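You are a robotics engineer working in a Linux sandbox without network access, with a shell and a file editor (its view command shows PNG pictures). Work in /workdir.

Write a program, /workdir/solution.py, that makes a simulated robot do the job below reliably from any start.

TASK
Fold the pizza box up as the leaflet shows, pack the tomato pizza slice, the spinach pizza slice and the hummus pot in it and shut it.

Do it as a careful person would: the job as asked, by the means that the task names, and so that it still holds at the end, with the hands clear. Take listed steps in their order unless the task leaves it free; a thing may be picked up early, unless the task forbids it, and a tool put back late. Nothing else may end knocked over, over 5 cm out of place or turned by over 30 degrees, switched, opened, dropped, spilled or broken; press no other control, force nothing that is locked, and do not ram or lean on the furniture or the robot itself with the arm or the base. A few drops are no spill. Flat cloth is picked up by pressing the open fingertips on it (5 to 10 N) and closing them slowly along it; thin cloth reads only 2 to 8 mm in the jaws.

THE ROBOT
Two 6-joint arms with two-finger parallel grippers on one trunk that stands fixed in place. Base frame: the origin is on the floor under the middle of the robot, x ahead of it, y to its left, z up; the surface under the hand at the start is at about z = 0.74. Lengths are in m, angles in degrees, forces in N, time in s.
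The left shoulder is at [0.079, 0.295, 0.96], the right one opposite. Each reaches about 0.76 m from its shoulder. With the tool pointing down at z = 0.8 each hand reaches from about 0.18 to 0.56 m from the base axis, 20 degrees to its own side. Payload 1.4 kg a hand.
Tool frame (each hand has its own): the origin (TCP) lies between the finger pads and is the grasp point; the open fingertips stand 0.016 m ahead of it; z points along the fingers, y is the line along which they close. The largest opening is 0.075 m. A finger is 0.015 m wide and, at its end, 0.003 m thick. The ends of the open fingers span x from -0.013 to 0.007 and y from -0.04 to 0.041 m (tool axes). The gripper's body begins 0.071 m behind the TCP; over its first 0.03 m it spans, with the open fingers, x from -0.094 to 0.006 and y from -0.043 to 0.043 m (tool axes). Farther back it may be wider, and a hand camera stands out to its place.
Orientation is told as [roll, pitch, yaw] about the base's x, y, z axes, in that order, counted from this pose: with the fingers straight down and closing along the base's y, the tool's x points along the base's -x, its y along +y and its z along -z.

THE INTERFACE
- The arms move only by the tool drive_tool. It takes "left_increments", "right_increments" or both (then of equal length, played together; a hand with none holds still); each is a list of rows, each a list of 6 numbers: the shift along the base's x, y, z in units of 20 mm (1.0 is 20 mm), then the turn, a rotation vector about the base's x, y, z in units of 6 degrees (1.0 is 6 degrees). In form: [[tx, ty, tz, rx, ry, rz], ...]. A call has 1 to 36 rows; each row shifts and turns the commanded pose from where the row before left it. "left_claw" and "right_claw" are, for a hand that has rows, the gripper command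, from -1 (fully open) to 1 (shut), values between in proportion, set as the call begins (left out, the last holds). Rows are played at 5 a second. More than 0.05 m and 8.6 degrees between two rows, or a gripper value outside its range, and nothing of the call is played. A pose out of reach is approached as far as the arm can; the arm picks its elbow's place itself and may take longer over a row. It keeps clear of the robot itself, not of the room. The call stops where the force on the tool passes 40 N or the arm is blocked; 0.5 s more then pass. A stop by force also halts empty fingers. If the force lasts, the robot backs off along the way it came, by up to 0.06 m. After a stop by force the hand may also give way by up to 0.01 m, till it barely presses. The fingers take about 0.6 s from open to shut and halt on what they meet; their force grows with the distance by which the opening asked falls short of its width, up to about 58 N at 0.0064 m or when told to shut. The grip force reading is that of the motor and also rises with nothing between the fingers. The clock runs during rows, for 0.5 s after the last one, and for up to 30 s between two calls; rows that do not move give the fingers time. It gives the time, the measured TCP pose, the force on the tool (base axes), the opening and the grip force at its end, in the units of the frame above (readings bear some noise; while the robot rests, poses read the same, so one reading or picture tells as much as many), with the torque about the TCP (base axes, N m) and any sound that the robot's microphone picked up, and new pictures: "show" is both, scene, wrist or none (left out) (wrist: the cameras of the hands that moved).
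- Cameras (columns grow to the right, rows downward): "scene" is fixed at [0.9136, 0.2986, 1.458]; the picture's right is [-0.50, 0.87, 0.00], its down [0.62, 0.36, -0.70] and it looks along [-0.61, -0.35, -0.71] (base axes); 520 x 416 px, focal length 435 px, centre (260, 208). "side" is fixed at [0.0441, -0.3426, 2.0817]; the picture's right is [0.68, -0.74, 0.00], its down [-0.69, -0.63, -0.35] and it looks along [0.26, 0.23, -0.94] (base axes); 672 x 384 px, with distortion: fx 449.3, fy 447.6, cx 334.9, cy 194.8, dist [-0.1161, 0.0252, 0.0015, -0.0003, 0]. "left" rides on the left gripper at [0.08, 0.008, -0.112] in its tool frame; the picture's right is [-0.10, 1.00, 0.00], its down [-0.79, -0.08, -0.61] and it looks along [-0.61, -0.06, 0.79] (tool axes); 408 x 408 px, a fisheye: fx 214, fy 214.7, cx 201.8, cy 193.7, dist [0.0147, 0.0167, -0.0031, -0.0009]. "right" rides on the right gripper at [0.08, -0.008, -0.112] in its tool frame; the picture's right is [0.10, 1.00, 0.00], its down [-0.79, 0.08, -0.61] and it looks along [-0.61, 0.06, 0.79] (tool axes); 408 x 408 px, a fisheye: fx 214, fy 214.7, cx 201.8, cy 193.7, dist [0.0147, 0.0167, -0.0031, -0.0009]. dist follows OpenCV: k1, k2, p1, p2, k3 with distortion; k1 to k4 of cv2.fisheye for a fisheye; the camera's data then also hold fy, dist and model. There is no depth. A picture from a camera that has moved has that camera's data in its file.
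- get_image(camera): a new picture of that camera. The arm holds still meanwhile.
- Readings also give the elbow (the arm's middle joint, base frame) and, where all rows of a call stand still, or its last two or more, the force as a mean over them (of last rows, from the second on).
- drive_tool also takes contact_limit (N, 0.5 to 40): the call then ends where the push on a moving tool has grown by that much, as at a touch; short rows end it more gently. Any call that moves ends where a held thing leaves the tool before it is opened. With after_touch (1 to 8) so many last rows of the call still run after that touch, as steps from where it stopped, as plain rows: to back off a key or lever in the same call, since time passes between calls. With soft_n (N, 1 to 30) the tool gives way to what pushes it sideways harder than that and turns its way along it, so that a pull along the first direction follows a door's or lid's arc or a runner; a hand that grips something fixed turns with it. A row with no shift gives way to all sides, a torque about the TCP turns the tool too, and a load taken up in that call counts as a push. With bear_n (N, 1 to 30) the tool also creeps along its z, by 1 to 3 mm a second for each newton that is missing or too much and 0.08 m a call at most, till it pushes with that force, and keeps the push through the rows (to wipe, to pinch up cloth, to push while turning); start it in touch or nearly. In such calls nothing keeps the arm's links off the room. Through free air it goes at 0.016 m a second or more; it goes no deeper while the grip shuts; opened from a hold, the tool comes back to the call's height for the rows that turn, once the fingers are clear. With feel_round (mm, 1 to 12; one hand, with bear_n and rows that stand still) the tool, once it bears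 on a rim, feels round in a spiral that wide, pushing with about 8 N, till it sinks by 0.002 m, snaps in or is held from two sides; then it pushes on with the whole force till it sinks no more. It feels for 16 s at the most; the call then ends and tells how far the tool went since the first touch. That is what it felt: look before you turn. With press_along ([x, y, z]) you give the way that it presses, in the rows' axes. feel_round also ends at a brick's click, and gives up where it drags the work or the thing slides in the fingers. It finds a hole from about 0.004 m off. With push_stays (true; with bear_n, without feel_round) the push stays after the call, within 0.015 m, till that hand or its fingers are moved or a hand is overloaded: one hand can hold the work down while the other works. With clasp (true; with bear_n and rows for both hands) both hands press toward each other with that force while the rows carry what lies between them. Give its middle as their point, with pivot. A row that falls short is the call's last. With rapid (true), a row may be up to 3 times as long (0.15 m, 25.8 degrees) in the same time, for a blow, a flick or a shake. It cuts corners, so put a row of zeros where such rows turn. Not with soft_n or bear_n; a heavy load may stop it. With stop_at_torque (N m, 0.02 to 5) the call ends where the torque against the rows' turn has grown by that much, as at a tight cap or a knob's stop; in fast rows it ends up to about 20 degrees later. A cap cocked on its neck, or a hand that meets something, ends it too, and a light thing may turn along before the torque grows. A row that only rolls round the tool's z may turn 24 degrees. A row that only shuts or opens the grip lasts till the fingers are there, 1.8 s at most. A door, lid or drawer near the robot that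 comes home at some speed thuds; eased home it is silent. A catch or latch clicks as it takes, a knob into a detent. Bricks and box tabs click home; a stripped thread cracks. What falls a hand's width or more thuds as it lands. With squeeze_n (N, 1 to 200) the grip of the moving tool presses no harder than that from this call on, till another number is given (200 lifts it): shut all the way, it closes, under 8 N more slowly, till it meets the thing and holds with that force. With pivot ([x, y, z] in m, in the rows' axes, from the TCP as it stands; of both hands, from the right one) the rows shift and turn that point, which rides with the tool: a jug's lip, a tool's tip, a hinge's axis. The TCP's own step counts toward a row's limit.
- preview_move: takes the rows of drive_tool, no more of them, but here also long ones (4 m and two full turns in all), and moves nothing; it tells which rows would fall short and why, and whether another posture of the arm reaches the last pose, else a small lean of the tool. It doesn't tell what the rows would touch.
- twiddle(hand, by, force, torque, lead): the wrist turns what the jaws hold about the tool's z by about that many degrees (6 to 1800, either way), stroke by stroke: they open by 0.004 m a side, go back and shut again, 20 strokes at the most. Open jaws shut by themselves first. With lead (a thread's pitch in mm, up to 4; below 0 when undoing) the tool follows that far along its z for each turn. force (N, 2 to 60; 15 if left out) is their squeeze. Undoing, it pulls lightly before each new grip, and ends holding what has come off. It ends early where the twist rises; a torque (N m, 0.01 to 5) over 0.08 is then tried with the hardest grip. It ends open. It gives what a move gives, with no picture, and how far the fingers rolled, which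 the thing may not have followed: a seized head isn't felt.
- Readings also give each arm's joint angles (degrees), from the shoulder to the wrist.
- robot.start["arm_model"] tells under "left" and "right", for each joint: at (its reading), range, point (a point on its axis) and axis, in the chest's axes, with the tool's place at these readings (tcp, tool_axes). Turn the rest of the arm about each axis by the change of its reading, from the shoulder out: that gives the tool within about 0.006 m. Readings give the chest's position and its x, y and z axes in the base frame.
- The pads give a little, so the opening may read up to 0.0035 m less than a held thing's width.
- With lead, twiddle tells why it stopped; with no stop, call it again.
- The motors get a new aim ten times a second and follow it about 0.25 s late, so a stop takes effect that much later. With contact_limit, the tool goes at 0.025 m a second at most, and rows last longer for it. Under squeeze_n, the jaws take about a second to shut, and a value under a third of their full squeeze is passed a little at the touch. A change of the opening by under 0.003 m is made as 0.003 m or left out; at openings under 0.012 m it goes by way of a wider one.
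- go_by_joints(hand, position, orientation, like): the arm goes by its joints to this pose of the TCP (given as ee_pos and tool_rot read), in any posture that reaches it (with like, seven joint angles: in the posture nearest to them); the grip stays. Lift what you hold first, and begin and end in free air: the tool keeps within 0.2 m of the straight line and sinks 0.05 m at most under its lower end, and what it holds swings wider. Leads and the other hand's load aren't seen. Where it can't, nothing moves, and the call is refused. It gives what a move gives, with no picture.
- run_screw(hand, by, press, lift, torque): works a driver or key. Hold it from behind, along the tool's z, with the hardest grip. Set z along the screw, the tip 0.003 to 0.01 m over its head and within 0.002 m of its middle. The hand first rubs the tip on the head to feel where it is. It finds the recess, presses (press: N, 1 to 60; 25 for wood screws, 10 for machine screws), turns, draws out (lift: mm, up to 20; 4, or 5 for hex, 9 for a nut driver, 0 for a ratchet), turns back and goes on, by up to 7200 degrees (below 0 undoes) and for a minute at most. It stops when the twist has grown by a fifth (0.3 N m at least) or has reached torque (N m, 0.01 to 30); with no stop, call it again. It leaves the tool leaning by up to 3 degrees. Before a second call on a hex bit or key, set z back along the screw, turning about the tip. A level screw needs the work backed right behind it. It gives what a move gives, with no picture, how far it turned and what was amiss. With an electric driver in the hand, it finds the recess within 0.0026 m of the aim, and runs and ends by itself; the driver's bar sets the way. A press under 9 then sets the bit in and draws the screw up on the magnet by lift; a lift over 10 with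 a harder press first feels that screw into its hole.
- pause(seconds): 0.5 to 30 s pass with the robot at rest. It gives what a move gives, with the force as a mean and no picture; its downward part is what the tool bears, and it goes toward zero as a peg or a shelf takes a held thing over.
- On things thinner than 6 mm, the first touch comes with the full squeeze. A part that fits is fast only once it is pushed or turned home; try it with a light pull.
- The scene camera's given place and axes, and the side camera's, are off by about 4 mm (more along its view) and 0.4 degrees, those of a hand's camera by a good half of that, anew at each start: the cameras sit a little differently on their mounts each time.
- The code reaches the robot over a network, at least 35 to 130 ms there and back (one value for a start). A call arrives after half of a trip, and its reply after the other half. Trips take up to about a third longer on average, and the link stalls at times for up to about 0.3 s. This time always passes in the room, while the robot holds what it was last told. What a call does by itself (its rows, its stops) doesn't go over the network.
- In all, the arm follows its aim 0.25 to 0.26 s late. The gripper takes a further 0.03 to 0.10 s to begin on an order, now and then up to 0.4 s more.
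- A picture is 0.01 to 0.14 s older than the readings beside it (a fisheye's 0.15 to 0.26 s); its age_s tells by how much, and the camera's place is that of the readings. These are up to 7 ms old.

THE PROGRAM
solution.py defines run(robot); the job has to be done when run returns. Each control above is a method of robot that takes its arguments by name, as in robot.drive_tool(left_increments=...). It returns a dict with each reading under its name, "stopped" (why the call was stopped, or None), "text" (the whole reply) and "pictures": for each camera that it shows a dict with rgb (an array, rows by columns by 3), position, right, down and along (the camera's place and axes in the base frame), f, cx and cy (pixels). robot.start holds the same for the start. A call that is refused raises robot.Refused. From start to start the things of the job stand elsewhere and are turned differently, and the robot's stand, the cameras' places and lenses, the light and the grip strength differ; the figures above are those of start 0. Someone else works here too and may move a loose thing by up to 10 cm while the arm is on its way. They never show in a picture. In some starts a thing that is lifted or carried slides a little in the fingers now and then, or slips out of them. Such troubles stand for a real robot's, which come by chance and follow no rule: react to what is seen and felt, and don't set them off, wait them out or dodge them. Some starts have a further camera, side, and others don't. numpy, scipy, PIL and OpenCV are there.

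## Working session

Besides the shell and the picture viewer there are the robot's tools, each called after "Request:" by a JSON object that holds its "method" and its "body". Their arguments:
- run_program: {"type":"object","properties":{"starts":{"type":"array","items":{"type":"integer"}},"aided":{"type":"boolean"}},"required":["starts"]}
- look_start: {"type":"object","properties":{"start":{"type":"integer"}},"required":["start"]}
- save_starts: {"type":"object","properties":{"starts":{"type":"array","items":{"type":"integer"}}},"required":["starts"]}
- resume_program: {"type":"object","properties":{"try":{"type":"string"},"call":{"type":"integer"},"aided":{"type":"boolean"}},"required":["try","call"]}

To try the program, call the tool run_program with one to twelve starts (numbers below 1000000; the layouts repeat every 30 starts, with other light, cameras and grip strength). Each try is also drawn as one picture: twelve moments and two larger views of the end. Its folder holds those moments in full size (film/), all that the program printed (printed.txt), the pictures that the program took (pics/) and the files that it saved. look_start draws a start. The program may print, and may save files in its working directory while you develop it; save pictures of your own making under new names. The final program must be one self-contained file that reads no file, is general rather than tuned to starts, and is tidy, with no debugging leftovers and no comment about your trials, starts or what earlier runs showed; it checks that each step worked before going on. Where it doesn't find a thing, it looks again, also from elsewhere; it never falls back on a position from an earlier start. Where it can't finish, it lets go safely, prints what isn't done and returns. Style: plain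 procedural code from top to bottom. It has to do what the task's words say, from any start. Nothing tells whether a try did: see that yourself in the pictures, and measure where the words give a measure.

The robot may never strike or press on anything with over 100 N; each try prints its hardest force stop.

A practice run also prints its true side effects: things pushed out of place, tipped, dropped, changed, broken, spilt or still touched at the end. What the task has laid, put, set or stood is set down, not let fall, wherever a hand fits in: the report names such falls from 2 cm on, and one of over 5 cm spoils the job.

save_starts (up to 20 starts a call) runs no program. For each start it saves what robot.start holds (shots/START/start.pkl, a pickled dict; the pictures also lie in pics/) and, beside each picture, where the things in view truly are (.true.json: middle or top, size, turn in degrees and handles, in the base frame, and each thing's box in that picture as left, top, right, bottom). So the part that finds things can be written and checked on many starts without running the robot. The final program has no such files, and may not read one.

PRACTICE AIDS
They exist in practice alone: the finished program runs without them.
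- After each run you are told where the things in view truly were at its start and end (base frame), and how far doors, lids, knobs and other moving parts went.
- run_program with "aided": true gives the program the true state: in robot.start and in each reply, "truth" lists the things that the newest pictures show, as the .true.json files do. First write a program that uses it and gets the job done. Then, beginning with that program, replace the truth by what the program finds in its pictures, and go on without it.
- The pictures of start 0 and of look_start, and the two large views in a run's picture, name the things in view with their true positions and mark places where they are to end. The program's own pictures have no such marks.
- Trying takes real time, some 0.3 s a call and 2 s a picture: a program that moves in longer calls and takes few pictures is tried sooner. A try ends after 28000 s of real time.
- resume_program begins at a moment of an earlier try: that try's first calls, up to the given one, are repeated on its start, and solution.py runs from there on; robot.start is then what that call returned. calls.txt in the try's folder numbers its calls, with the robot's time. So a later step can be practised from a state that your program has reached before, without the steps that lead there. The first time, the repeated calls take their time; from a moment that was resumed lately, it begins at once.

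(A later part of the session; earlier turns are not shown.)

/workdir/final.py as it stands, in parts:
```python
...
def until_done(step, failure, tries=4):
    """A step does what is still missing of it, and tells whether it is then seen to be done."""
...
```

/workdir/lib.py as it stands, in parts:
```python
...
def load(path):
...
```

```bash
cd /workdir && cat src/f_fold.py src/dev.py build.py
```

```text
from e_place import *


# ---------------------------------------------------------------- folding the box

SIDES, WINGS = ("near side", "far side"), ("far wing", "near wing")
EARS = ("far back ear", "near back ear", "near front ear", "far front ear")
STARTED = 9                                            # degrees from which a finger can push a panel up by its edge


def ray(angle):
    return np.array([cosd(angle), sind(angle)])


def sprung_back(angle):
    return max(0.0, 0.64 * (angle - 17))


def crease_frame(name, along):
    """In the box's frame: x runs out over the flat panel and y along its crease. Also the panel's length and width (mm)."""
    _, point, axis, outline = PANELS[name]
    C = pose(point + np.abs(axis) * along / 1000, np.stack([np.cross([0, 0, 1.0], axis), -axis, [0, 0, 1]], 1))
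    length, width = np.ptp(outline @ C[:2, :2], axis=0) * 1000
    return C, length - 2.8 * (name == "inner"), width


def first_lift(name, along):
    """Start a flat panel: pinch it from its crease to its edge, and roll the hand over the finger on the crease."""
    C, length, _ = crease_frame(name, along)
    axes = turn(2.3 * C[:3, 1]) @ facing(90 * abs(C[0, 0]))
    inner, wide = -np.sign(axes[:, 1] @ C[:3, 0]), length + 13

    def at(z, jaws=wide):
        return spot(apply(C, mm(-2, 0, z + 1.3)) * 1000, axes, (0, inner * jaws / 2, 16))

    approach("right", at(25), jaws=wide, squeeze_n=200)
    look("right")
    move("right", at(8), step=0.01)
    settle("right", at(8))
    move("right", at(0), step=0.003, push=(0, 0, 0))
    follow("right", [at(0)] * 3, (0, 0, -12))
    follow("right", [at(0, wide - 11 * min(1, k / 4)) for k in range(7)], (0, 0, -12), jaws=0, squeeze_n=9)
    T = true_pose("right")
    follow("right", [T] * 4, (0, 0, -24))
    follow("right", [T] * 2, (0, 0, -24), jaws=0, squeeze_n=17)
    T = inverse(world["box"]) @ true_pose("right")
    pivot, angle = apply(T, mm(0, inner * opening("right") / 2, 16)) * 1000, 0
    while angle < 42 and opening("right") > 0.6 * length:
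        finger = (0, inner * opening("right") / 2, 16)
        follow("right", [spot(pivot, turn(-C[:3, 1] * (angle + k)) @ T[:3, :3], finger) for k in (2, 4, 6)],
               (0, 0, -24 + 0.3 * max(0, angle - 12)), finger)
        angle += 6
    world["angles"][name] += sprung_back(angle - 6 * (opening("right") < 0.6 * length))
    world["play"][name] = 1.0
    T = true_pose("right")
    follow("right", [T] * 3 + [raised(T, z) for z in (2, 4, 6)], jaws=opening("right") + 8, squeeze_n=200)
    play({"right": [world["right"]["command"]] * 2}, {"right": WIDEST})
    move("right", T @ pose([0, 0, -0.045]), at(70))


def sweep(name, along, axes, top):
    """With the outer finger, push a started panel over to an angle from which it springs back to where it belongs."""
    C, length, width = crease_frame(name, along)
    finger = (7 * (abs(axes[2, 0]) > 0.1), np.sign(axes[:, 1] @ C[:3, 0]) * WIDEST / 2, 16)
    axes, start, bias = turn(4 * C[:3, 1]) @ axes, world["angles"][name], 0.0
    edge = length * ray(start) + 1.3 * ray(start - 90)
    lap = min(14.0, edge[1])                           # how far the fingertip reaches down past the edge
    grip = min(3.8, 1.5 + 2.5 * cosd(start))

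    def at(out, up):
        return spot(apply(C, mm(out + bias, 0, up)) * 1000, axes, finger)

    def here():
        return apply(inverse(C), where("right", finger) / 1000)[::2] * 1000 - [bias, 0]

    def state():
        """The panel's angle as the fingertip tells it, and how far from the crease that bears on it."""
        out, up = here()
        if out > 1.3:
            return np.degrees(np.arctan2(up + lap, out) + 1.3 / length), np.clip(up if out < 8 else length, length - lap - 6, length - lap)
        return np.degrees(np.arctan2(up, out) + 1.3 / np.hypot(out, up)), np.hypot(out, up)

    def place(angle, lever):
        return 1.3 * ray(angle - 90) + (length * ray(angle) - [0, lap] if angle < 90 else lever * ray(angle))

    def force(angle, lever, extra):
        moment = 0.88 * width * ramp(angle - start, -4, 17 + 0.56 * start) + 150 * (name in SIDES) * ramp(angle, 133, 142)
        if angle >= 90:
            return (moment / lever + extra) * ray(angle + 90) - ray(angle) * np.clip(1 + 0.4 * (lever - length + 10), 0.5, 3)
        inward = max(moment / length / max(sind(angle), 0.85), grip * (angle < 60)) + extra * sind(angle)
        return np.array([-1, np.clip(((moment / length + extra) / inward - sind(angle)) / max(cosd(angle), 0.5), -0.3, 0.3)]) * inward

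    def go(places, forces, fade):
        follow("right", [at(*p) for p in places], np.array(forces) @ C[:3, [0, 2]].T, finger, fade=fade)

    touch = edge - [0, lap]
    approach("right", at(edge[0] + 9, 70), jaws=WIDEST, squeeze_n=200)
    look("right")
    move("right", at(*touch + [9, 1]), step=0.01)
    settle("right", at(*touch + [9, 0]), 2)
    expect(name, start, 90)
    go([touch + [max(0, 9 - 3 * k), 0] for k in range(8)], [(-grip * ramp(k, 2, 5), 0) for k in range(8)], 1)
    if start < 35:
        bias = np.clip(here()[0] - edge[0], -6, 3)
    extra = 0.8
    for _ in range(40):
        angle, lever = state()
        if angle > top - 2 or extra > 4.4:
            break
        step = np.clip(0.6 * (top - angle), 4, 11)
        angles = angle + step * np.array([0.33, 0.67, 1])
        go([place(a, lever) for a in angles], [force(a, lever, extra) for a in angles], 2)
        extra = np.clip(0.95 * extra + 0.07 * (0.8 * step - state()[0] + angle), -2, 4.5)
    angle, lever = state()
    angles = np.linspace(angle, max(sprung_back(angle) - 2, 60), 7)[1:]
    go([place(a, lever) for a in angles], [force(a, lever, 0) * share for a, share in zip(angles, np.linspace(0.6, 0, 6))], 1)
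    (out, up), bias = place(angles[-1], lever), 0.0
    move("right", at(out + 12, up + 6), at(out + 14, 90), step=0.01)
    expect(name, sprung_back(angle), 25)


def raise_side(name, stage, lifts, hold, tilt):
    if world["angles"][name] < 84 or min(world["angles"][panel] for panel in lifts) < STARTED:
        place_box(stage)
    for panel in lifts:
        if world["angles"][panel] < STARTED:
            park("left")
            first_lift(panel, 0)
    if STARTED <= world["angles"][name] < 84:
        approach("right", spot((-110 if "near" in name else 110, -100, 110), facing(90, 28)))
        press_down("left", *hold, facing(0, -35, tilt), 25)
        sweep(name, -35, facing(90, 28), 155 if world["angles"][name] < 60 else 162)
        for end in ("front", "back"):
            expect(name.replace("side", end + " ear"), -20, 25)
        look("right")
        let_up("left")
    return world["angles"][name] >= 84 and min(world["angles"][panel] for panel in lifts) >= STARTED


def raise_near_side():
    return raise_side("near side", "start", ["near side"], (0, 60), 12)


def raise_far_side():
    return raise_side("far side", "sides", ["far side", "inner"], (-45, 50), 0)


def twist_ear(name):
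    """Pinch an ear from above and turn it in about its crease."""
    out, ahead = 1 if "far" in name else -1, 1 if "front" in name else -1
    lever, side = 44 if out > 0 else 33, PANELS[name][0]

    def at(angle, z, aside=0.0):
        way = ahead * (90 + out * angle)
        return spot((out * (91.5 + aside) + lever * cosd(way), ahead * 78.3 + lever * sind(way), z), facing(way - 180 * (out > 0)))

    start = next((a for a in np.arange(max(world["angles"][name], -25), 90, 3) if joint_room("right", at(a, 60)) > 4), 90)
    aside = 36 * cosd(world["angles"][side]) + lever * sind(start - world["angles"][name]) / max(cosd(start), 0.5)
    approach("right", at(start, 68, aside), jaws=50, squeeze_n=200)
    look("right")
    move("right", at(start, 32, aside), step=0.01)
    settle("right", at(start, 31, aside), 2)
    expect(name, start, 90)
    follow("right", [at(start, 31, aside * share) for share in (1, 1, 1, 0.7, 0.4, 0, 0)], jaws=0, squeeze_n=16)
    for a, b in ((start, 110), (110, 162), (162, 92)):
        follow("right", [at(angle, 31) for angle in np.linspace(a, b, int(abs(b - a) / 7) + 2)[1:]])
    follow("right", [at(92, 31)] * 3, jaws=20, squeeze_n=200)
    move("right", at(92, 100))
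    expect(name, 84, 25)
    look("right", shift=0.005)


def fold_ears():
    place_box("ears")
    approach("right", spot((0, -130, 120), facing(45)))
    press_down("left", 55, 172, facing(0, -42), 16)
    for name in EARS:
        if world["angles"][name] < 74:
            twist_ear(name)
    approach("right", spot((-10, -35, 110), facing(0, 17)))
    let_up("left")
    world["angles"].update(inner=10.0, top=-2.0)
    return min(world["angles"][name] for name in EARS) >= 74


def wall_top(angle):
    """Where the front wall's upper crease is (v, z) at this angle of the wall."""
    return np.array([81.5, 1.3]) + 49.1 * ray(angle)


def front_bend():
    """How far the inner wall is turned over against the front wall."""
    return world["angles"]["top"] + world["angles"]["inner"]


def expect_front(wall, bend):
    for name, angle in (("front", wall), ("top", bend / 2), ("inner", bend / 2)):
        expect(name, angle, 20)


def scoop():
    """Get the fingertips under the inner wall's edge and lift the whole front of the blank."""
    def at(v, z):
        return spot((-10, v, z), facing(0, -30))

    approach("left", at(196, 30), jaws=0, squeeze_n=200)
    look("left")
    move("left", at(196, 5), step=0.008)
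    settle("left", at(196, 3), 2)
    expect_front(38, 22)
    for way in ([(196, 3, 0, 0), (183, 2.5, -1, 0), (179, 15, -1.5, 0), (174, 29, -2, 0), (168, 39.5, -2.3, 0)],
                [(168, 39.5, -2, 0), (152, 56, -2.5, 0), (130, 70, -2.5, 0), (105, 79, -2.5, -0.5), (85, 81, -2.5, -1)]):
        extra = np.zeros(3)
        for rows in stretches(way, 4):
            extra = steer("left", [at(*row[:2]) for row in rows], np.c_[np.zeros(4), rows[:, 2:]], extra=extra)
    follow("left", [at(*row) for row in np.linspace((95, 84), (150, 100), 5)])
    move("left", spot((-30, 120, 125), facing(0, -5, 15)))
    look("left", "right")


def prebend(short):
    """Clamp the inner wall and the wall's top, so many mm short of the front wall, and bend them over against that."""
    def at(wall, slope, back=0):
        return spot((-10 - 0.27 * back, *(wall_top(wall) + (short + back) * ray(slope))), facing(0, slope - 90, 15))

    def now():
        return world["angles"]["front"], world["angles"]["front"] + front_bend()

    approach("left", at(*now(), 70), jaws=36, squeeze_n=200)
    look("left")
    wall, slope = now()
    move("left", at(wall, slope), step=0.01)
    settle("left", at(wall, slope))
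    expect_front(23, 70)
    peek("left", "in")
    follow("left", [at(wall, slope)] * 5, jaws=0)
    peek("left", "clamped")
    way = [(wall, slope, 2), (0.6 * wall, 0.6 * slope + 40, 6), (0.25 * wall, 100, 9), (2, 112, 11), (2, 117, 12), (12, 108, 3), (27, 98, -1)]
    for rows in stretches(way, 5):
        if where("left")[2] < wall_top(wall)[1] + short + 16:
            follow("left", [at(*row[:2]) for row in rows], [(0, *(row[2] * ray(row[0] - 90))) for row in rows])
            peek("left", f"{rows[-1, :2]}")
    stay("left", 3, jaws=36)
    move("left", true_pose("left") @ pose([0, 0, -0.07]), spot((-30, 120, 125), facing(0, -5, 15)))
    look("left", "right")


def roll():
    """With the outer finger, stand the front wall up; with the other, turn the inner wall down and squeeze it home."""
    def at(v, z, lean, jaws):
        return spot((-10, v, z), facing(0, -lean, 15), (0, jaws / 2, 16))

    def behind(wall):
        return wall_top(wall) - 11 * ray(wall) + (1.3 + 8 * sind(max(0, 50 - wall))) * ray(wall - 90)

    def astride(bend):
        """One fingertip behind the standing wall, the other on the inner wall: place, lean, opening and the push needed."""
        v, z = wall_top(88) + 6.8 * ray(88 + min(0.72 * bend, 92)) + 33 * ray(88 + bend) + 1.3 * ray(bend)
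        low, load = min(z, np.interp(bend, [60, 110], [38, 33])), ramp(bend - bent, 0, 55)
        return 85, low, np.degrees(np.arctan2(z - low, 85 - v)), np.hypot(z - low, 85 - v), 3.2 * load - 4.4, -6 * load

    start, bent = world["angles"]["front"], min(front_bend(), 85)
    first = astride(max(bent - 12, 50))
    approach("left", at(*behind(start) + [55, 58], 40, WIDEST), jaws=WIDEST, squeeze_n=200)
    look("left")
    move("left", at(*behind(start) + [10, -2], 40, WIDEST), step=0.01)
    expect_front(50, 95)
    way = [(*behind(start) + [10, -2], 40, WIDEST, 0, 0)]
    way += [(*behind(wall), np.interp(wall, [start, 88], [40, first[2]]), WIDEST, *ray(wall + 90) * np.interp(wall, [start, 75, 88], [0.5, 4, 4.4]))
            for wall in np.linspace(start, 88, 6)[1:]]
    way += [(*first[:3], jaws, *first[4:]) for jaws in np.linspace(WIDEST, first[3], 4)[1:]]
    way += [astride(bend) for bend in np.linspace(max(bent - 12, 50), 128, 6)[1:]] + [(85, z, 0, 36, -1, -7) for z in (20, 11, 10)]
    extra = np.zeros(3)
    for rows in stretches(way, 4):
        finger = (0, rows[-1, 3] / 2, 16)
        extra = 0.7 * steer("left", [at(*row[:4]) for row in rows], np.c_[np.zeros(4), rows[:, 4:]], finger, extra, 0.35, jaws=rows[-1, 3])
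        peek("left", f"{rows[-1, :4].round()}", finger)
        if where("left", finger)[2] > rows[-1, 1] + 16:
            break
    height = where("left")[2]
    for squeeze in (15, 26, 36, 46, 58):
        if height < 25 and opening("left") > 11:
            follow("left", [spot((-10, 76, height), facing(tilt=15))] * 6, jaws=0, squeeze_n=squeeze)
            peek("left", f"squeeze {squeeze}")
    home = height < 25 and 5 < opening("left") < 11
    for squeeze in (26, 20, 15, 11) if home else ():
        follow("left", [spot((-10, 77, where("left")[2]), facing(tilt=15))] * 5, (0, 0, -13), jaws=0, squeeze_n=squeeze)
        peek("left", f"ease {squeeze}")
    stay("left", 4, jaws=36 if home else WIDEST, squeeze_n=200)
    move("left", raised(true_pose("left"), 75) @ pose([0, 0, -0.015]))
    return home


def seat():
    """Press the front wall's top down so that the tabs go into their slots."""
    def at(z):
        return spot((0, 78, z), facing(-90, -8))

    approach("left", at(95), jaws=60, squeeze_n=200)
    look("left")
    move("left", at(61), step=0.01)
    settle("left", at(60))
    move("left", at(54), step=0.003, push=(0, 0, 0))
    for press in (7, 14, 21):
        follow("left", [at(53)] * 4, (0, 0, -press))
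        peek("left", f"press {press}")
    let_up("left", 110)
    look("left")


def fold_front():
    if front_bend() < 165:
        place_box("front")
        approach("left", spot((0, 190, 110), facing(0, -30)))
        press_down("right", -10, -35, facing(0, 17), 22)
        if world["angles"]["front"] < 15:
            scoop()
        short = 3.5
        for _ in range(3):
            before = front_bend()
            if before < 58 and world["angles"]["front"] + before > 30:
                prebend(short)
                short += 3 if front_bend() < before + 10 else -2.5
        world["heard"] = ""
        if front_bend() >= 50 and roll():
            world["angles"].update(front=90.0, top=80.0, inner=100.0, **dict.fromkeys(SIDES + EARS[2:], 90.0))
            world["doubts"] = {}
        else:
            look("left", "right")
        let_up("right")
    if front_bend() >= 165:
        park("right")
        seat()
    return front_bend() >= 165 and world["heard"].count("click") >= 2


def raise_lid_parts():
    place_box("lid")
    for name, along in (("far wing", -220), ("near wing", -220), ("flap", 0)):
        if world["angles"][name] < STARTED:
            park("left")
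            first_lift(name, along)
    approach("right", spot((60, -260, 110), facing(90, 12)))
    press_down("left", 0, -58, facing(0, -20, 8), 23)
    for name, pull in zip(WINGS, (2.5, -2.5)):
        if STARTED <= world["angles"][name] < 84:
            brace("left", (pull, 0, -23))
            sweep(name, -187, facing(90, 12), 165)
            look("right")
    if STARTED <= world["angles"]["flap"] < 32:
        brace("left", (0, -2, -23))
        sweep("flap", 0, facing(), 100)
        look("right")
    let_up("left")
    return min(world["angles"][name] for name in WINGS) >= 84 and world["angles"]["flap"] >= 32


def raise_back():
    """Take the lid by its flap and swing it up, taut, so that the back wall folds; then bend the flap in."""
    crease = (0, 0, 30)

    def at(angle, lean, back=0):
        return spot((-20, -81.5 - 202.7 * cosd(angle), 1.3 + 202.7 * sind(angle)), facing(0, lean, 30), (0, 0, 30 + back))

    start = world["angles"]["back"] + 0.76 * world["angles"]["lid"]
    lean = np.interp(start, [0, 45], [15, -5])
    approach("right", at(start, lean, 80), 105 + 3 * start, jaws=66, squeeze_n=200)
    look("right")
    move("right", at(start, lean, 2), step=0.01)
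    settle("right", at(start, lean, 1), 2)
    follow("right", [at(start, lean)] * 8, jaws=0, squeeze_n=30)
    for name, angle in (("back", 40), ("lid", 2), ("flap", 45)):
        expect(name, angle, 15)
    way = [(start, lean, 4, 0)] + [row for row in [(20, 8, 4, 0.6), (45, -2, 4, 0.9), (70, -12, 4, 1)] if row[0] > start + 5]
    for rows in stretches(way + [(97, -22, 4, 1.2), (97, -22, 4, 1.2), (70, -28, 2, 0), (48, -52, 2, -1), (48, -25, 1, -0.5), (48, -5, 0, 0)], 9):
        if opening("right") > 1.2:
            follow("right", [at(*row[:2]) for row in rows], [(0, *(pull * ray(180 - a) + lift * ray(90 - a))) for a, _, pull, lift in rows], crease)
    stay("right", 3, jaws=60, squeeze_n=200)
    move("right", true_pose("right") @ pose([0, 0, -0.06]))
    look("right")


def stand_back():
    place_box("lid")
    press_down("left", 0, -10, facing(0, -27, 8), 18)
    raise_back()
    let_up("left")
    return world["angles"]["back"] >= 28
# ================================================================ development only
import pickle, builtins, time, traceback, functools, copy, sys
np.set_printoptions(suppress=True, linewidth=200, precision=1)
TRUE = {'pizza box right side': 'near side', 'pizza box left side': 'far side', 'pizza box right front ear': 'near front ear',
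        'pizza box left front ear': 'far front ear', 'pizza box right back ear': 'near back ear', 'pizza box left back ear': 'far back ear',
        'pizza box front wall': 'front', 'pizza box wall top': 'top', 'pizza box inner wall': 'inner', 'pizza box back wall': 'back',
        'pizza box lid': 'lid', 'pizza box lid flap': 'flap', 'pizza box right lid wing': 'near wing', 'pizza box left lid wing': 'far wing'}
DEV = {'angles': {}, 'things': {}, 'log': [], 'base': 0, 'shown': {}, 'out': None, 'peek': 0, 'depth': 0}


def print(*a, **k):
    builtins.print(' ' * DEV['depth'] + ' '.join(str(x) for x in a).replace('np.float64', ''), file=DEV['out'] or sys.stdout, flush=True)


def abbr(k):
    return ''.join(w[0] for w in k.split()) if ' ' in k else k


def take_truth(reply):
    for t in reply.get('truth', []):
        if t['name'] in TRUE:
            DEV['angles'][TRUE[t['name']]] = t['now']
        else:
            DEV['things'][t['name']] = t


def true_box():
    b = DEV['things'].get('pizza box')
    return None if b is None else pose([*b['centre'][:2], 0.74], turn([0, 0, b['yaw'] - 180]))


class Spy:
    def __init__(self, robot):
        self.robot, self.start, self.Refused = robot, robot.start, robot.Refused

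    def __getattr__(self, name):
        def call(**k):
            reply = getattr(self.robot, name)(**k)
            take_truth(reply)
            if reply.get('stopped'):
                print('STOPPED', reply['stopped'][:90])
            for l in reply.get('text', '').split('\n'):
                if 'reach' in l or l.startswith('heard'):
                    print('NOTE', l[:170])
            return reply
        return call


def ncall():
    return DEV['base'] + DEV['robot']._n - 1


def changes():
    out = {}
    for k, v in DEV['angles'].items():
        if abs(v - DEV['shown'].get(k, 0)) > 1.9:
            DEV['shown'][k] = v
            out[abbr(k)] = round(v)
    return str(out).replace("'", '') if out else ''


def slim(view):
    return {k: copy.copy(v) for k, v in view.items() if k not in ('light', 'free', 'shade', 'brown')}


def fat(v):
    return dict(v, **make_view(v['picture'], v['pose'], v['centre'], v['covariance']))


def box_error():
    B = true_box()
    if B is None:
        return ''
    E = inverse(B) @ world['box']
    t = DEV['things']['pizza box']
    return f"box {t['centre'][:2]} {(t['yaw']) % 360 - 180:.0f} err {(E[:2, 3] * 1000).round(0)} {heading(E):.1f}" + (f" tilt {t['tilt']}" if t['tilt'] > 1 else '')


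_look = look


def look(*cameras, **k):
    before = {h: true_pose(h) for h in HANDS}
    prior = dict(box=world['box'], angles=dict(world['angles']), doubts=dict(world['doubts']), play=dict(world['play']), cameras=dict(world['cameras']))
    DEV['given'] = []
    views = _look(*cameras, **k)
    off = {abbr(n): f"{world['angles'][n]:.0f}/{v:.0f}" for n, v in DEV['angles'].items() if abs(world['angles'][n] - v) > 4 and n not in ('top', 'inner')}
    bend = DEV['angles'].get('top', 0) + DEV['angles'].get('inner', 0)
    if DEV['angles'] and abs(bend - front_bend()) > 4:
        off['bend'] = f"{front_bend():.0f}/{bend:.0f}"
    corr = ' '.join(str((pose_error(true_pose(h), before[h])[:3] * 1000).round(0)) for h in cameras if h in HANDS)
    seen = changes() if DEV['angles'] else str({abbr(n): round(v) for n, v in world['angles'].items() if abs(v - prior['angles'][n]) > 2 or n in prior['doubts']}).replace("'", '')
    print(f"look#{len(DEV['log'])} {','.join(cameras)} {world['share']:.2f} corr {corr} {box_error()} {seen}", 'OFF ' + str(off).replace("'", '') if off else '')
    DEV['log'].append(dict(views=[slim(v) for v in views], given=DEV['given'], prior=prior, box=world['box'], angles=dict(world['angles']), true_box=true_box(),
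                           true_angles=dict(DEV['angles']), things=copy.deepcopy(DEV['things']), call=ncall(), kw=k))
    return views


_choose = choose_station


def choose_station(stage):
    B = _choose(stage)
    if B is not world['box']:
        print(f"station {stage} {B[0, 3]:.3f} {B[1, 3]:.3f} {heading(B):.0f} cost {station_cost(stage, B, obstacles(), np.inf):.0f}, here {station_cost(stage, world['box'], obstacles(), np.inf):.0f}")
    return B


_take_view = take_view


def take_view(camera, *a, **k):
    view = _take_view(camera, *a, **k)
    DEV.setdefault('given', []).append(slim(view))
    return view


def peek(hand, tag='', at=TIP):
    if DEV['peek']:
        world['robot'].get_image(camera='scene' if DEV['peek'] > 1 else hand)
    r = world['reply']
    print(f"{tag} {hand[0]} at {where(hand, at).round(1)} F {(world[hand]['push'][:3] @ world['box'][:3, :3]).round(1)} w {opening(hand):.1f} {changes()}")


def save(name):
    state = {k: v for k, v in world.items() if k != 'robot'}
    pickle.dump(dict(world=state, call=ncall(), angles=DEV['angles'], things=DEV['things']), open(name + '.pkl', 'wb'))
    print('saved', name, 'at call', ncall(), 't', world['reply']['t'])


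def load(path):
    s = pickle.load(open('/workdir/runs/' + path + '.pkl', 'rb'))
    robot = world['robot']
    world.update(s['world'])
    for h in HANDS:
        world[h].setdefault('adrift', False)
    world.update(robot=robot, reply=robot.start)
    DEV.update(base=s['call'], angles=s['angles'], things=s['things'])


def traced(f, keep):
    @functools.wraps(f)
    def g(*a, **k):
        args = ' '.join(str(x) for x in a if isinstance(x, (str, int)))
        print('>', f.__name__, args)
        DEV['depth'] += 1
        try:
            result = f(*a, **k)
        except Exception as e:
            print('!', type(e).__name__, e)
            raise
        finally:
            DEV['depth'] -= 1
        if keep:
            n = DEV['count'] = DEV.get('count', 0) + 1
            save(f'{n:02d}_' + (f.__name__ + '_' + args).strip('_').replace(' ', '_'))
        return result
    return g


for _n in 'survey raise_near_side raise_far_side fold_ears fold_front raise_lid_parts stand_back pack shut_lid'.split():
    if _n in globals():
        globals()[_n] = traced(globals()[_n], True)
for _n in 'clear_hands carry_box slide_blank first_lift press_down sweep twist_ear scoop prebend roll seat raise_back fetch lower_lid tuck pick put draw_in'.split():
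    if _n in globals():
        globals()[_n] = traced(globals()[_n], False)


def dev_run(robot):
    DEV.update(out=open('out.txt', 'w'), robot=robot)
    t0 = time.time()
    take_truth(robot.start)
    start_arms(Spy(robot))
    try:
        script()
    except BaseException:
        print(traceback.format_exc()[-1500:])
    finally:
        print(f'end: call {ncall()} t {world["reply"]["t"]} real {time.time() - t0:.0f} s cpu {time.process_time():.0f} s')
        pickle.dump(DEV['log'], open('log.pkl', 'wb'))
#!/usr/bin/env python3
"""build.py            -> solution.py is the final program
   build.py 'code'     -> the final program + src/dev.py, whose run() executes the code given"""
import re, sys, glob, os
parts = sorted(glob.glob('/workdir/src/[a-z]_*.py'))
text = ''
for p in parts:
    s = re.sub(r'^from [a-z]_\w+ import \*\n+', '', open(p).read(), flags=re.M)
    text += s.rstrip('\n') + '\n\n\n'
text = text.rstrip('\n') + '\n'
open('/workdir/final.py', 'w').write(text)
dev = open('/workdir/src/dev.py').read()
open('/workdir/lib.py', 'w').write(text + '\n\n' + dev)
if len(sys.argv) > 1:
    body = sys.argv[1] if sys.argv[1] != '-' else sys.stdin.read()
    text += '\n\n' + dev + '\n\ndef script():\n' + ''.join('    ' + l + '\n' for l in body.strip('\n').split('\n')) + '\n\nrun = dev_run\n'
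open('/workdir/solution.py', 'w').write(text)
compile(text, 'solution.py', 'exec')
print(len(open('/workdir/final.py').read().split('\n')), 'lines')
```

```bash
cd /workdir && grep -n "def on_lid" -A110 old/src1/d_fold.py | head -170; cat tmp/o.sh tmp/ed.py tmp/show.py tmp/fold.txt; ls runs | tail -12
```

```text
302:def on_lid(b, lam, r, off=1.3):
303-    t = b + lam
304-    return np.array([-81.5 - 49.3 * cosd(b) - r * cosd(t) - off * sind(t), 1.3 + 49.3 * sind(b) + r * sind(t) - off * cosd(t)])
305-def steps(hand, way, G, at_, n=5, tag=""):
306-    way = np.array(way, float); B = world["box"][:3, :3]
307-    for a, b in zip(way, way[1:]):
308-        rows = [a + (b - a) * f for f in np.linspace(0, 1, n + 1)[1:]]
309-        follow(hand, [G(*r[:-2]) for r in rows], push=[B @ [0, *r[-2:]] for r in rows], push_at=at_); peek(hand, f"{tag}{b.round()} {where(hand, at_ * 1000)}")
310-def raise_lid(hand="right"):
311-    def G(v, z, lean): return RT(v, z, lean, tilt=np.interp(v, [-280, -150], [8, 0]))
312-    move(hand, G(-333, 73, 28), opening=0, squeeze_n=200); move(hand, G(-327, 49, 28)); look(hand)
313-    move(hand, G(-315, 5, 28), step=0.01); settle(hand, G(-315, 4, 28), within=0.002)
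314-    way = [(-315, 4, 28, 0, 0), (-293, 4, 28, 1.5, 0), (-283, 55, 28, .3, 1), (-255, 100, 33, .5, .9), (-205, 120, 42, .8, .6), (-170, 105, 44, 1, .3), (-148, 55, 44, 1, .3), (-138, 28, 44, 1, .3)]
315-    way += [(*on_lid(b, l, 17), 44 - b * 0.15, f * sind(b + l * 0.6), f * cosd(b + l * 0.6)) for b, l, f in ((25, 48, 2), (45, 38, 2.5), (65, 36, 3), (80, 36, 3.5), (93, 36, 4.2))]
316-    steps(hand, way, G, mm(0, 2, 16))
317-    follow(hand, [G(*way[-1][:3])] * 10, push=world["box"][:3, :3] @ [0, *way[-1][3:]]); peek(hand, "dwelt")
318-    steps(hand, [way[-1], (*on_lid(70, 32, 17), 30, 1.5, 0), (*on_lid(40, 32, 17), 36, 0, 0), (-175, 50, 36, 0, 0), (-215, 150, 25, 0, 0)], G, mm(0, 2, 16))
319-    look(hand, tag="raised")
320-
321-def raise_back(hand="right", top=97, pull=4):
322-    B = world["box"][:3, :3]; at_ = mm(0, 0, 30)
323-    def G(t, lean, back=0): return tp((-20, -81.5 - 202.7 * cosd(t), 1.3 + 202.7 * sind(t)), RM(0, [0, -30, 0], [lean, 0, 0]), (0, 0, 30 + back))
324-    def F(t, pull, lift): return B @ (np.array([0, -cosd(t), sind(t)]) * pull + np.array([0, sind(t), cosd(t)]) * lift)
325-    move(hand, G(0, 15, 80), opening=0.066, squeeze_n=200); look(hand)
326-    move(hand, G(0, 15, 2), step=0.01); settle(hand, G(0, 15, 1), within=0.002); peek(hand, f"around {where(hand)}")
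327-    follow(hand, [G(0, 15)] * 6, opening=0, squeeze_n=30); peek(hand, f"pinched {where(hand)}")
328-    way = np.array([(0, 15, pull, 0), (20, 8, pull, .6), (45, -2, pull, .9), (70, -12, pull, 1), (top, -22, pull, 1.2), (top, -22, pull, 1.2), (70, -28, 2, 0), (48, -52, 2, -1), (48, -25, 1, -.5), (48, -5, 0, 0)])
329-    for a, b in zip(way, way[1:]):
330-        rows = [a + (b - a) * f for f in np.linspace(0, 1, 10)[1:]]
331-        follow(hand, [G(*r[:2]) for r in rows], push=[F(r[0], *r[2:]) for r in rows], push_at=at_); peek(hand, f"{b} {where(hand, (0, 0, 30))}")
332-    follow(hand, [G(48, -5)] * 3, opening=0.06, squeeze_n=200)
333-    move(hand, G(48, -5, 55)); look(hand, tag="raised")
334-
335-def LT(v, z, lean): return tp((0, v, z), RM(0, [0, -8, 0], [-lean, 0, 0]), (0, -2, 16))
336-def FT(v, z, lean, w): return tp((0, v, z), RM(0, [lean, 0, 0]), (0, w / 2 + 2, 16))
337-def lower_lid():
338-    B = world["box"][:3, :3]
339-    move("left", LT(125, 110, 33), opening=0, squeeze_n=200); move("left", LT(110, 55, 33)); look("left")
340-    move("left", LT(92, 38, 33), LT(83.5, 38, 33), step=0.006); counter("left", [0, -0.5, 0]); peek("left", f"holding {where('left')}")
341-    move("right", FT(-272, 205, 15, 0), opening=0, squeeze_n=200); look("right"); move("right", FT(-265, 130, 20, 0), FT(-246, 87, 26, 0))
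342-    way = [(-246, 87, 26, 0, 0, 0), (-214, 131, 33, 0, .3, .3), (-166, 164, 38, 0, .4, .2), (-122, 181, 40, 0, .5, .1), (*on_lid(70, 7, 70), 42, 0, .8, -.5), (*on_lid(72, 7, 70), 45, 75, 1, 0)]
343-    way += [(*on_lid(90, l, 70), lean, 75, 2.3 * cosd(l + 10), -2.3 * sind(l + 10)) for l, lean in ((14, 46), (30, 46), (45, 44), (56, 42))]
344-    way = np.array(way)
345-    for a, b in zip(way, way[1:]):
346-        rows = [a + (b - a) * f for f in np.linspace(0, 1, 7)[1:]]
347-        follow("left", [LT(83.5, 38, 33)], push=B @ [0, -0.3 - 0.5 * b[4], 0], rest=0)
348-        follow("right", [FT(*r[:4]) for r in rows], push=[B @ [0, *r[4:]] for r in rows], push_at=mm(0, b[3] / 2, 16), opening=b[3] / 1000)
349-        peek("right", f"{b.round()} {where('right', (0, b[3] / 2 + 2, 16))} {where('right', (0, -b[3] / 2, 16))}")
350-    save("lowered")
351-
352-def tuck():
353-    B = world["box"][:3, :3]
354-    def RG(beta, r=78): return FT(*on_lid(90, 90 - beta, r), beta + 10, 75)
355-    def st(tag): peek("left", f"{tag} L {where('left', (0, -2, 16))} {(B.T @ world['left']['push'][:3]).round(1)} R {where('right', (0, 39.5, 16))} {where('right', (0, -37.5, 16))}")
356-    follow("right", [RG(34, r) for r in (72, 74, 76, 78)], push=B @ [0, 1.5, -1.8], push_at=mm(0, 37.5, 16)); st("rear")
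357-    follow("right", [RG(34)] * 2, push=B @ [0, 1, -1.8], push_at=mm(0, 37.5, 16))
358-    follow("left", [true_pose("left")] * 3); move("left", LT(100, 40, 33), LT(125, 70, 20), step=0.01); st("left off")
359-    follow("right", [RG(b) for b in np.linspace(34, 19, 7)[1:]], push=B @ [0, 0.6, -2], push_at=mm(0, 37.5, 16)); st("19")
360-    look("left"); save("ready")
361-def tuck2():
362-    B = world["box"][:3, :3]
363-    def RG(beta, r=78): return FT(*on_lid(90, 90 - beta, r), beta + 10, 75)
364-    def st(tag): peek("left", f"{tag} L {where('left', (0, -2, 16))} {(B.T @ world['left']['push'][:3]).round(1)} R {where('right', (0, 39.5, 16))} {where('right', (0, -37.5, 16))}")
365-    way = np.array([(125, 70, 19, 0, 0), (103, 68, 19, 0, 0), (92, 68, 19, 1.5, 0), (82, 70, 19, 3, .3), (74, 72, 19, 4.5, .6), (68, 73, 19, 5.5, .7), (68, 73, 19, 5.5, .7), (69, 64, 15.5, 5.5, .7), (70, 57, 12.5, 5.5, .7), (70, 57, 9, 4, 1.5), (85, 62, 8, 0, 2)])
366-    extra = 0
367-    for a, b in zip(way, way[1:]):
368-        rows = [a + (b - a) * f for f in (.25, .5, .75, 1)]
369-        both({"left": [LT(r[0], r[1], 20) for r in rows], "right": [RG(r[2]) for r in rows]},
370-             {"left": [np.array([0, -r[3] - extra * (r[3] > 0), 0]) for r in rows], "right": [np.array([0, r[3] + extra * (r[3] > 0) + 0.3, -2 - r[4]]) for r in rows]})
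371-        e = where("left", (0, -2, 16))[1] - b[0] - (where("right", (0, 39.5, 16))[1] - on_lid(90, 90 - b[2], 78)[0])
372-        if b[3] > 0: extra = float(np.clip(extra + e * 0.1, -2, 3))
373-        st(f"{b} e {e:.1f}")
374-    save("tucked")
375-    move("left", LT(110, 110, 20))
376-    for beta, f in ((5, 5), (2, 7), (0, 8)):
377-        follow("right", [RG(beta)] * 4, push=B @ [0, 0.5, -f], push_at=mm(0, 37.5, 16)); st(f"press {f}")
378-    follow("right", [RG(0)] * 3); move("right", pose(B @ [0, -0.008, 0.004]) @ RG(0), pose([0, 0, 0.09]) @ RG(0), step=0.01); st("off")
379-    world["robot"].pause(seconds=10); st("later")
#!/bin/bash
# o.sh RUN_START [from] [to] [width]
d=$(ls -d /workdir/runs/*$1 | tail -1); sed -n "${2:-1},${3:-400}p" $d/out.txt | sed -E -e 's/ +/ /g' -e 's/\[ /[/g' -e 's/ \]/]/g' -e 's/\. / /g' -e 's/\.\]/]/g' -e 's/ box \[[^]]*\] -?[0-9]+//' | cut -c1-${4:-170}
def sub(path, old, new, count=1):
    path='/workdir/src/'+path if '/' not in path else path
    s=open(path).read()
    assert old in s, (path, old[:70])
    open(path,'w').write(s.replace(old,new,count))
def cut(path, start, end, new):
    path='/workdir/src/'+path
    s=open(path).read()
    a=s.index(start); b=s.index(end,a) if end else len(s)
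    open(path,'w').write(s[:a]+new+s[b:])
"""show.py RUN k1 k2 ... : pictures of logged looks with the fitted (green) and true (red) edges"""
import sys; sys.path.insert(0,'/workdir')
from lib import *
from PIL import Image
def draw(v, box, angles, true=None, scale=2):
    im=cv2.resize(v['picture']['rgb'],None,fx=scale,fy=scale,interpolation=cv2.INTER_CUBIC).copy()
    for A,col in ((true,(255,0,0)),(angles,(0,255,0))):
        if A is None: continue
        _,_,px,_,_,bare=visible_edges(v,placed_panels(box,A),EDGES)
        for p in px: cv2.circle(im,tuple(((p+.5)*scale-.5).round().astype(int).tolist()),1,col,-1)
    return im
def sheet(ims, cols=3, size=560):
    W=Image.new('RGB',(size*min(cols,len(ims)),size*((len(ims)+cols-1)//cols)))
    for k,i in enumerate(ims):
        i=Image.fromarray(i); i.thumbnail((size,size),Image.LANCZOS); W.paste(i,(size*(k%cols),size*(k//cols)))
    W.save('/workdir/tmp/m.png')
if __name__=='__main__':
    ims=[]
    for a in sys.argv[1:]:
        if '_' in a: L=pickle.load(open(f'/workdir/runs/{a}/log.pkl','rb')); continue
        l=L[int(a)]
        for v in l['views']: ims.append(draw(v,l['box'],l['angles'],{**l['angles'],**l['true_angles']}))
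    sheet(ims)
survey()
for step in (raise_near_side, raise_far_side, fold_ears, fold_front, raise_lid_parts, stand_back):
    until_done(step, step.__name__, 2)
069_start14
070_start7
071_start14
072_start10
072_start14
072_start7
073_start7
074_start14
075_start14
076_start14
077_start14
078_start14
```

```bash
cd /workdir && ./build.py - <<'EOF'
load('077_start14/01_fold_front')
until_done(raise_lid_parts, 'x', 2)
until_done(stand_back, 'x', 2)
EOF
```

```text
1623 lines
```

Request:
{"method": "resume_program", "body": {"try": "077_start14", "call": 321, "aided": true}}

```text
start 14: the program ran to its end; ended at 959 s after 176 calls; force stops 0; side effects: none; picture: runs/079_start14/film.png
truly, at the start (base frame, m): pizza box middle [0.429, -0.143, 0.741], turned 141.0 degrees; tomato pizza slice middle [0.331, 0.203, 0.748], turned 167.0 degrees; pizza box inside top [0.428, -0.145, 0.743], turned 141.0 degrees; spinach pizza slice middle [0.458, 0.129, 0.748], turned -101.0 degrees; hummus pot middle [0.589, 0.051, 0.75], turned 6.0 degrees; pizza box right back ear middle [0.272, -0.153, 0.741], turned to 0.0 degrees (shut 90.0, open 0.0); pan support middle [0.409, 0.244, 0.781], turned 90.0 degrees; pizza box back wall middle [0.363, -0.226, 0.741], turned to -0.0 degrees (shut 90.0, open 0.0); pizza box right front ear middle [0.406, 0.013, 0.741], turned to -0.0 degrees (shut 90.0, open 0.0); pizza box right lid wing middle [0.215, -0.241, 0.741], turned to 0.0 degrees (shut 90.0, open 0.0); pizza box right side middle [0.338, -0.071, 0.741], turned to 0.0 degrees (shut 90.0, open 0.0); pan support middle [0.453, 0.244, 0.781], turned 90.0 degrees; pizza box lid middle [0.299, -0.305, 0.741], turned to 0.0 degrees (shut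 90.0, open 0.0); pan support middle [0.497, 0.244, 0.781], turned 90.0 degrees; drying block middle [0.475, 0.258, 0.752], turned -90.0 degrees; pizza box left back ear middle [0.453, -0.298, 0.741], turned to 0.0 degrees (shut 90.0, open 0.0)
truly, at the end (base frame, m): pizza box middle [0.39, -0.053, 0.741], turned -172.0 degrees; tomato pizza slice middle [0.331, 0.203, 0.748], turned 167.0 degrees; pizza box inside top [0.39, -0.055, 0.743], turned -172.0 degrees; spinach pizza slice middle [0.458, 0.129, 0.748], turned -101.0 degrees; hummus pot middle [0.589, 0.051, 0.75], turned 6.0 degrees; pizza box wall top middle [0.379, 0.025, 0.791], turned to 82.1 degrees (shut 90.0, open 0.0); pizza box lid flap middle [0.424, -0.29, 0.889], turned to 46.4 degrees (shut 90.0, open 0.0); pizza box inner wall middle [0.379, 0.021, 0.767], turned to 97.0 degrees (shut 90.0, open 0.0); pizza box front wall middle [0.378, 0.028, 0.766], turned to 89.5 degrees (shut 90.0, open 0.0); pizza box right side middle [0.299, -0.066, 0.766], turned to 89.4 degrees (shut 90.0, open 0.0); pizza box left side middle [0.481, -0.04, 0.766], turned to 88.8 degrees (shut 90.0, open 0.0); pizza box right back ear middle [0.337, -0.142, 0.766], turned to 85.3 degrees (shut 90.0, open 0.0); pizza box left back ear middle [0.465, -0.124, 0.767], turned to 84.5 degrees (shut 90.0, open 0.0); pizza box back wall middle [0.404, -0.153, 0.757], turned to 39.1 degrees (shut 90.0, open 0.0); pizza box right front ear middle [0.317, 0.016, 0.766], turned to 89.6 degrees (shut 90.0, open 0.0); pizza box left front ear middle [0.441, 0.034, 0.767], turned to 89.7 degrees (shut 90.0, open 0.0)
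truly, parts that move: pizza box right back ear turns from 90 (shut) to 0 (open) degrees: 0 at the start, 0 to 89.7 on the way, 85.3 at the end; pizza box back wall turns from 90 (shut) to 0 (open) degrees: -0 at the start, -0.4 to 90.2 on the way, 39.1 at the end; pizza box right front ear turns from 90 (shut) to 0 (open) degrees: -0 at the start, -0 to 95.3 on the way, 89.6 at the end; pizza box right lid wing turns from 90 (shut) to 0 (open) degrees: 0 at the start, 0 to 154.2 on the way, 88.6 at the end; pizza box right side turns from 90 (shut) to 0 (open) degrees: 0 at the start, 0 to 90.3 on the way, 89.4 at the end; pizza box lid turns from 90 (shut) to 0 (open) degrees: 0 at the start, -0.2 to 11.7 on the way, 2 at the end; pizza box left back ear turns from 90 (shut) to 0 (open) degrees: 0 at the start, 0 to 89.7 on the way, 84.5 at the end; pizza box inner wall turns from 90 (shut) to 0 (open) degrees: 10 at the start, 5.8 to 109.6 on the way, 97 at the end
```

```bash
cd /workdir && tmp/o.sh _start14 1 80; ls runs/079_start14 runs/079_start14/film
```

```text
> raise_lid_parts 
 station lid 0.380 -0.050 6 cost 0, here 295
 > carry_box 
 look#0 right 0.85 corr [0 1 -2] err [-7 3] -1.3 {nbe: 83, nfe: 90, ns: 90, fbe: 81, front: 90, fs: 90, top: 82, inner: 97, ffe: 90} 
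 look#1 right 0.90 corr [-1 -0 1] err [-10 8] -1.5 OFF {front: 96/90}
 > first_lift far wing -220
 look#2 right 0.83 corr [-3 0 -1] err [-7 8] -0.8 OFF {front: 96/90}
 > first_lift near wing -220
 look#3 right 0.81 corr [1 2 0] err [-8 6] -1.1 {fw: 16} OFF {front: 95/90}
 > first_lift flap 0
 look#4 right 0.73 corr [-0 -1 -1] err [-7 6] -0.7 {nw: 17} OFF {front: 95/90}
 > press_down left 0 -58 23
 look#5 left 0.81 corr [-0 0 4] err [-6 4] -0.9 {flap: 16} OFF {front: 97/90}
 > sweep far wing -187 165
 look#6 right 0.88 corr [1 -2 0] err [-6 5] -0.7 OFF {ns: 94/90, front: 97/90}
 look#7 right 0.87 corr [2 1 -1] err [-8 6] -0.4 {fw: 88} OFF {front: 97/90}
 > sweep near wing -187 165
 look#8 right 0.86 corr [0 -1 -1] err [-7 6] -0.4 OFF {front: 97/90}
 look#9 right 0.92 corr [-2 -0 -0] err [-5 5] -1.4 {nw: 89} OFF {front: 96/90}
 > sweep flap 0 100
 look#10 right 0.91 corr [0 1 1] err [-4 4] -1.0 OFF {front: 96/90}
 look#11 right 0.89 corr [0 -1 -1] err [-4 5] -1.1 {flap: 50} OFF {front: 96/90}
saved 01_raise_lid_parts at call 471 t 905.0
> stand_back 
 > press_down left 0 -10 18
 look#12 left 0.90 corr [2 1 3] err [-5 4] -1.0 OFF {front: 95/90}
 > raise_back 
 look#13 right 0.91 corr [-0 0 -1] err [-5 3] -0.7 OFF {front: 95/90}
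 look#14 right 0.92 corr [-2 -2 -1] err [-5 6] -0.6 {back: 39, lid: 2, fbe: 84, flap: 46} OFF {front: 96/90}
saved 02_stand_back at call 497 t 959.3
end: call 497 t 959.3 real 224 s cpu 5 s
runs/079_start14:
01_raise_lid_parts.pkl
02_stand_back.pkl
calls.txt
film
film.png
log.pkl
out.txt
pics
printed.txt
solution.py

runs/079_start14/film:
00_479s.png
01_505s.png
02_561s.png
03_592s.png
04_623s.png
05_656s.png
06_728s.png
07_768s.png
08_810s.png
09_854s.png
10_947s.png
11_959s.png
```

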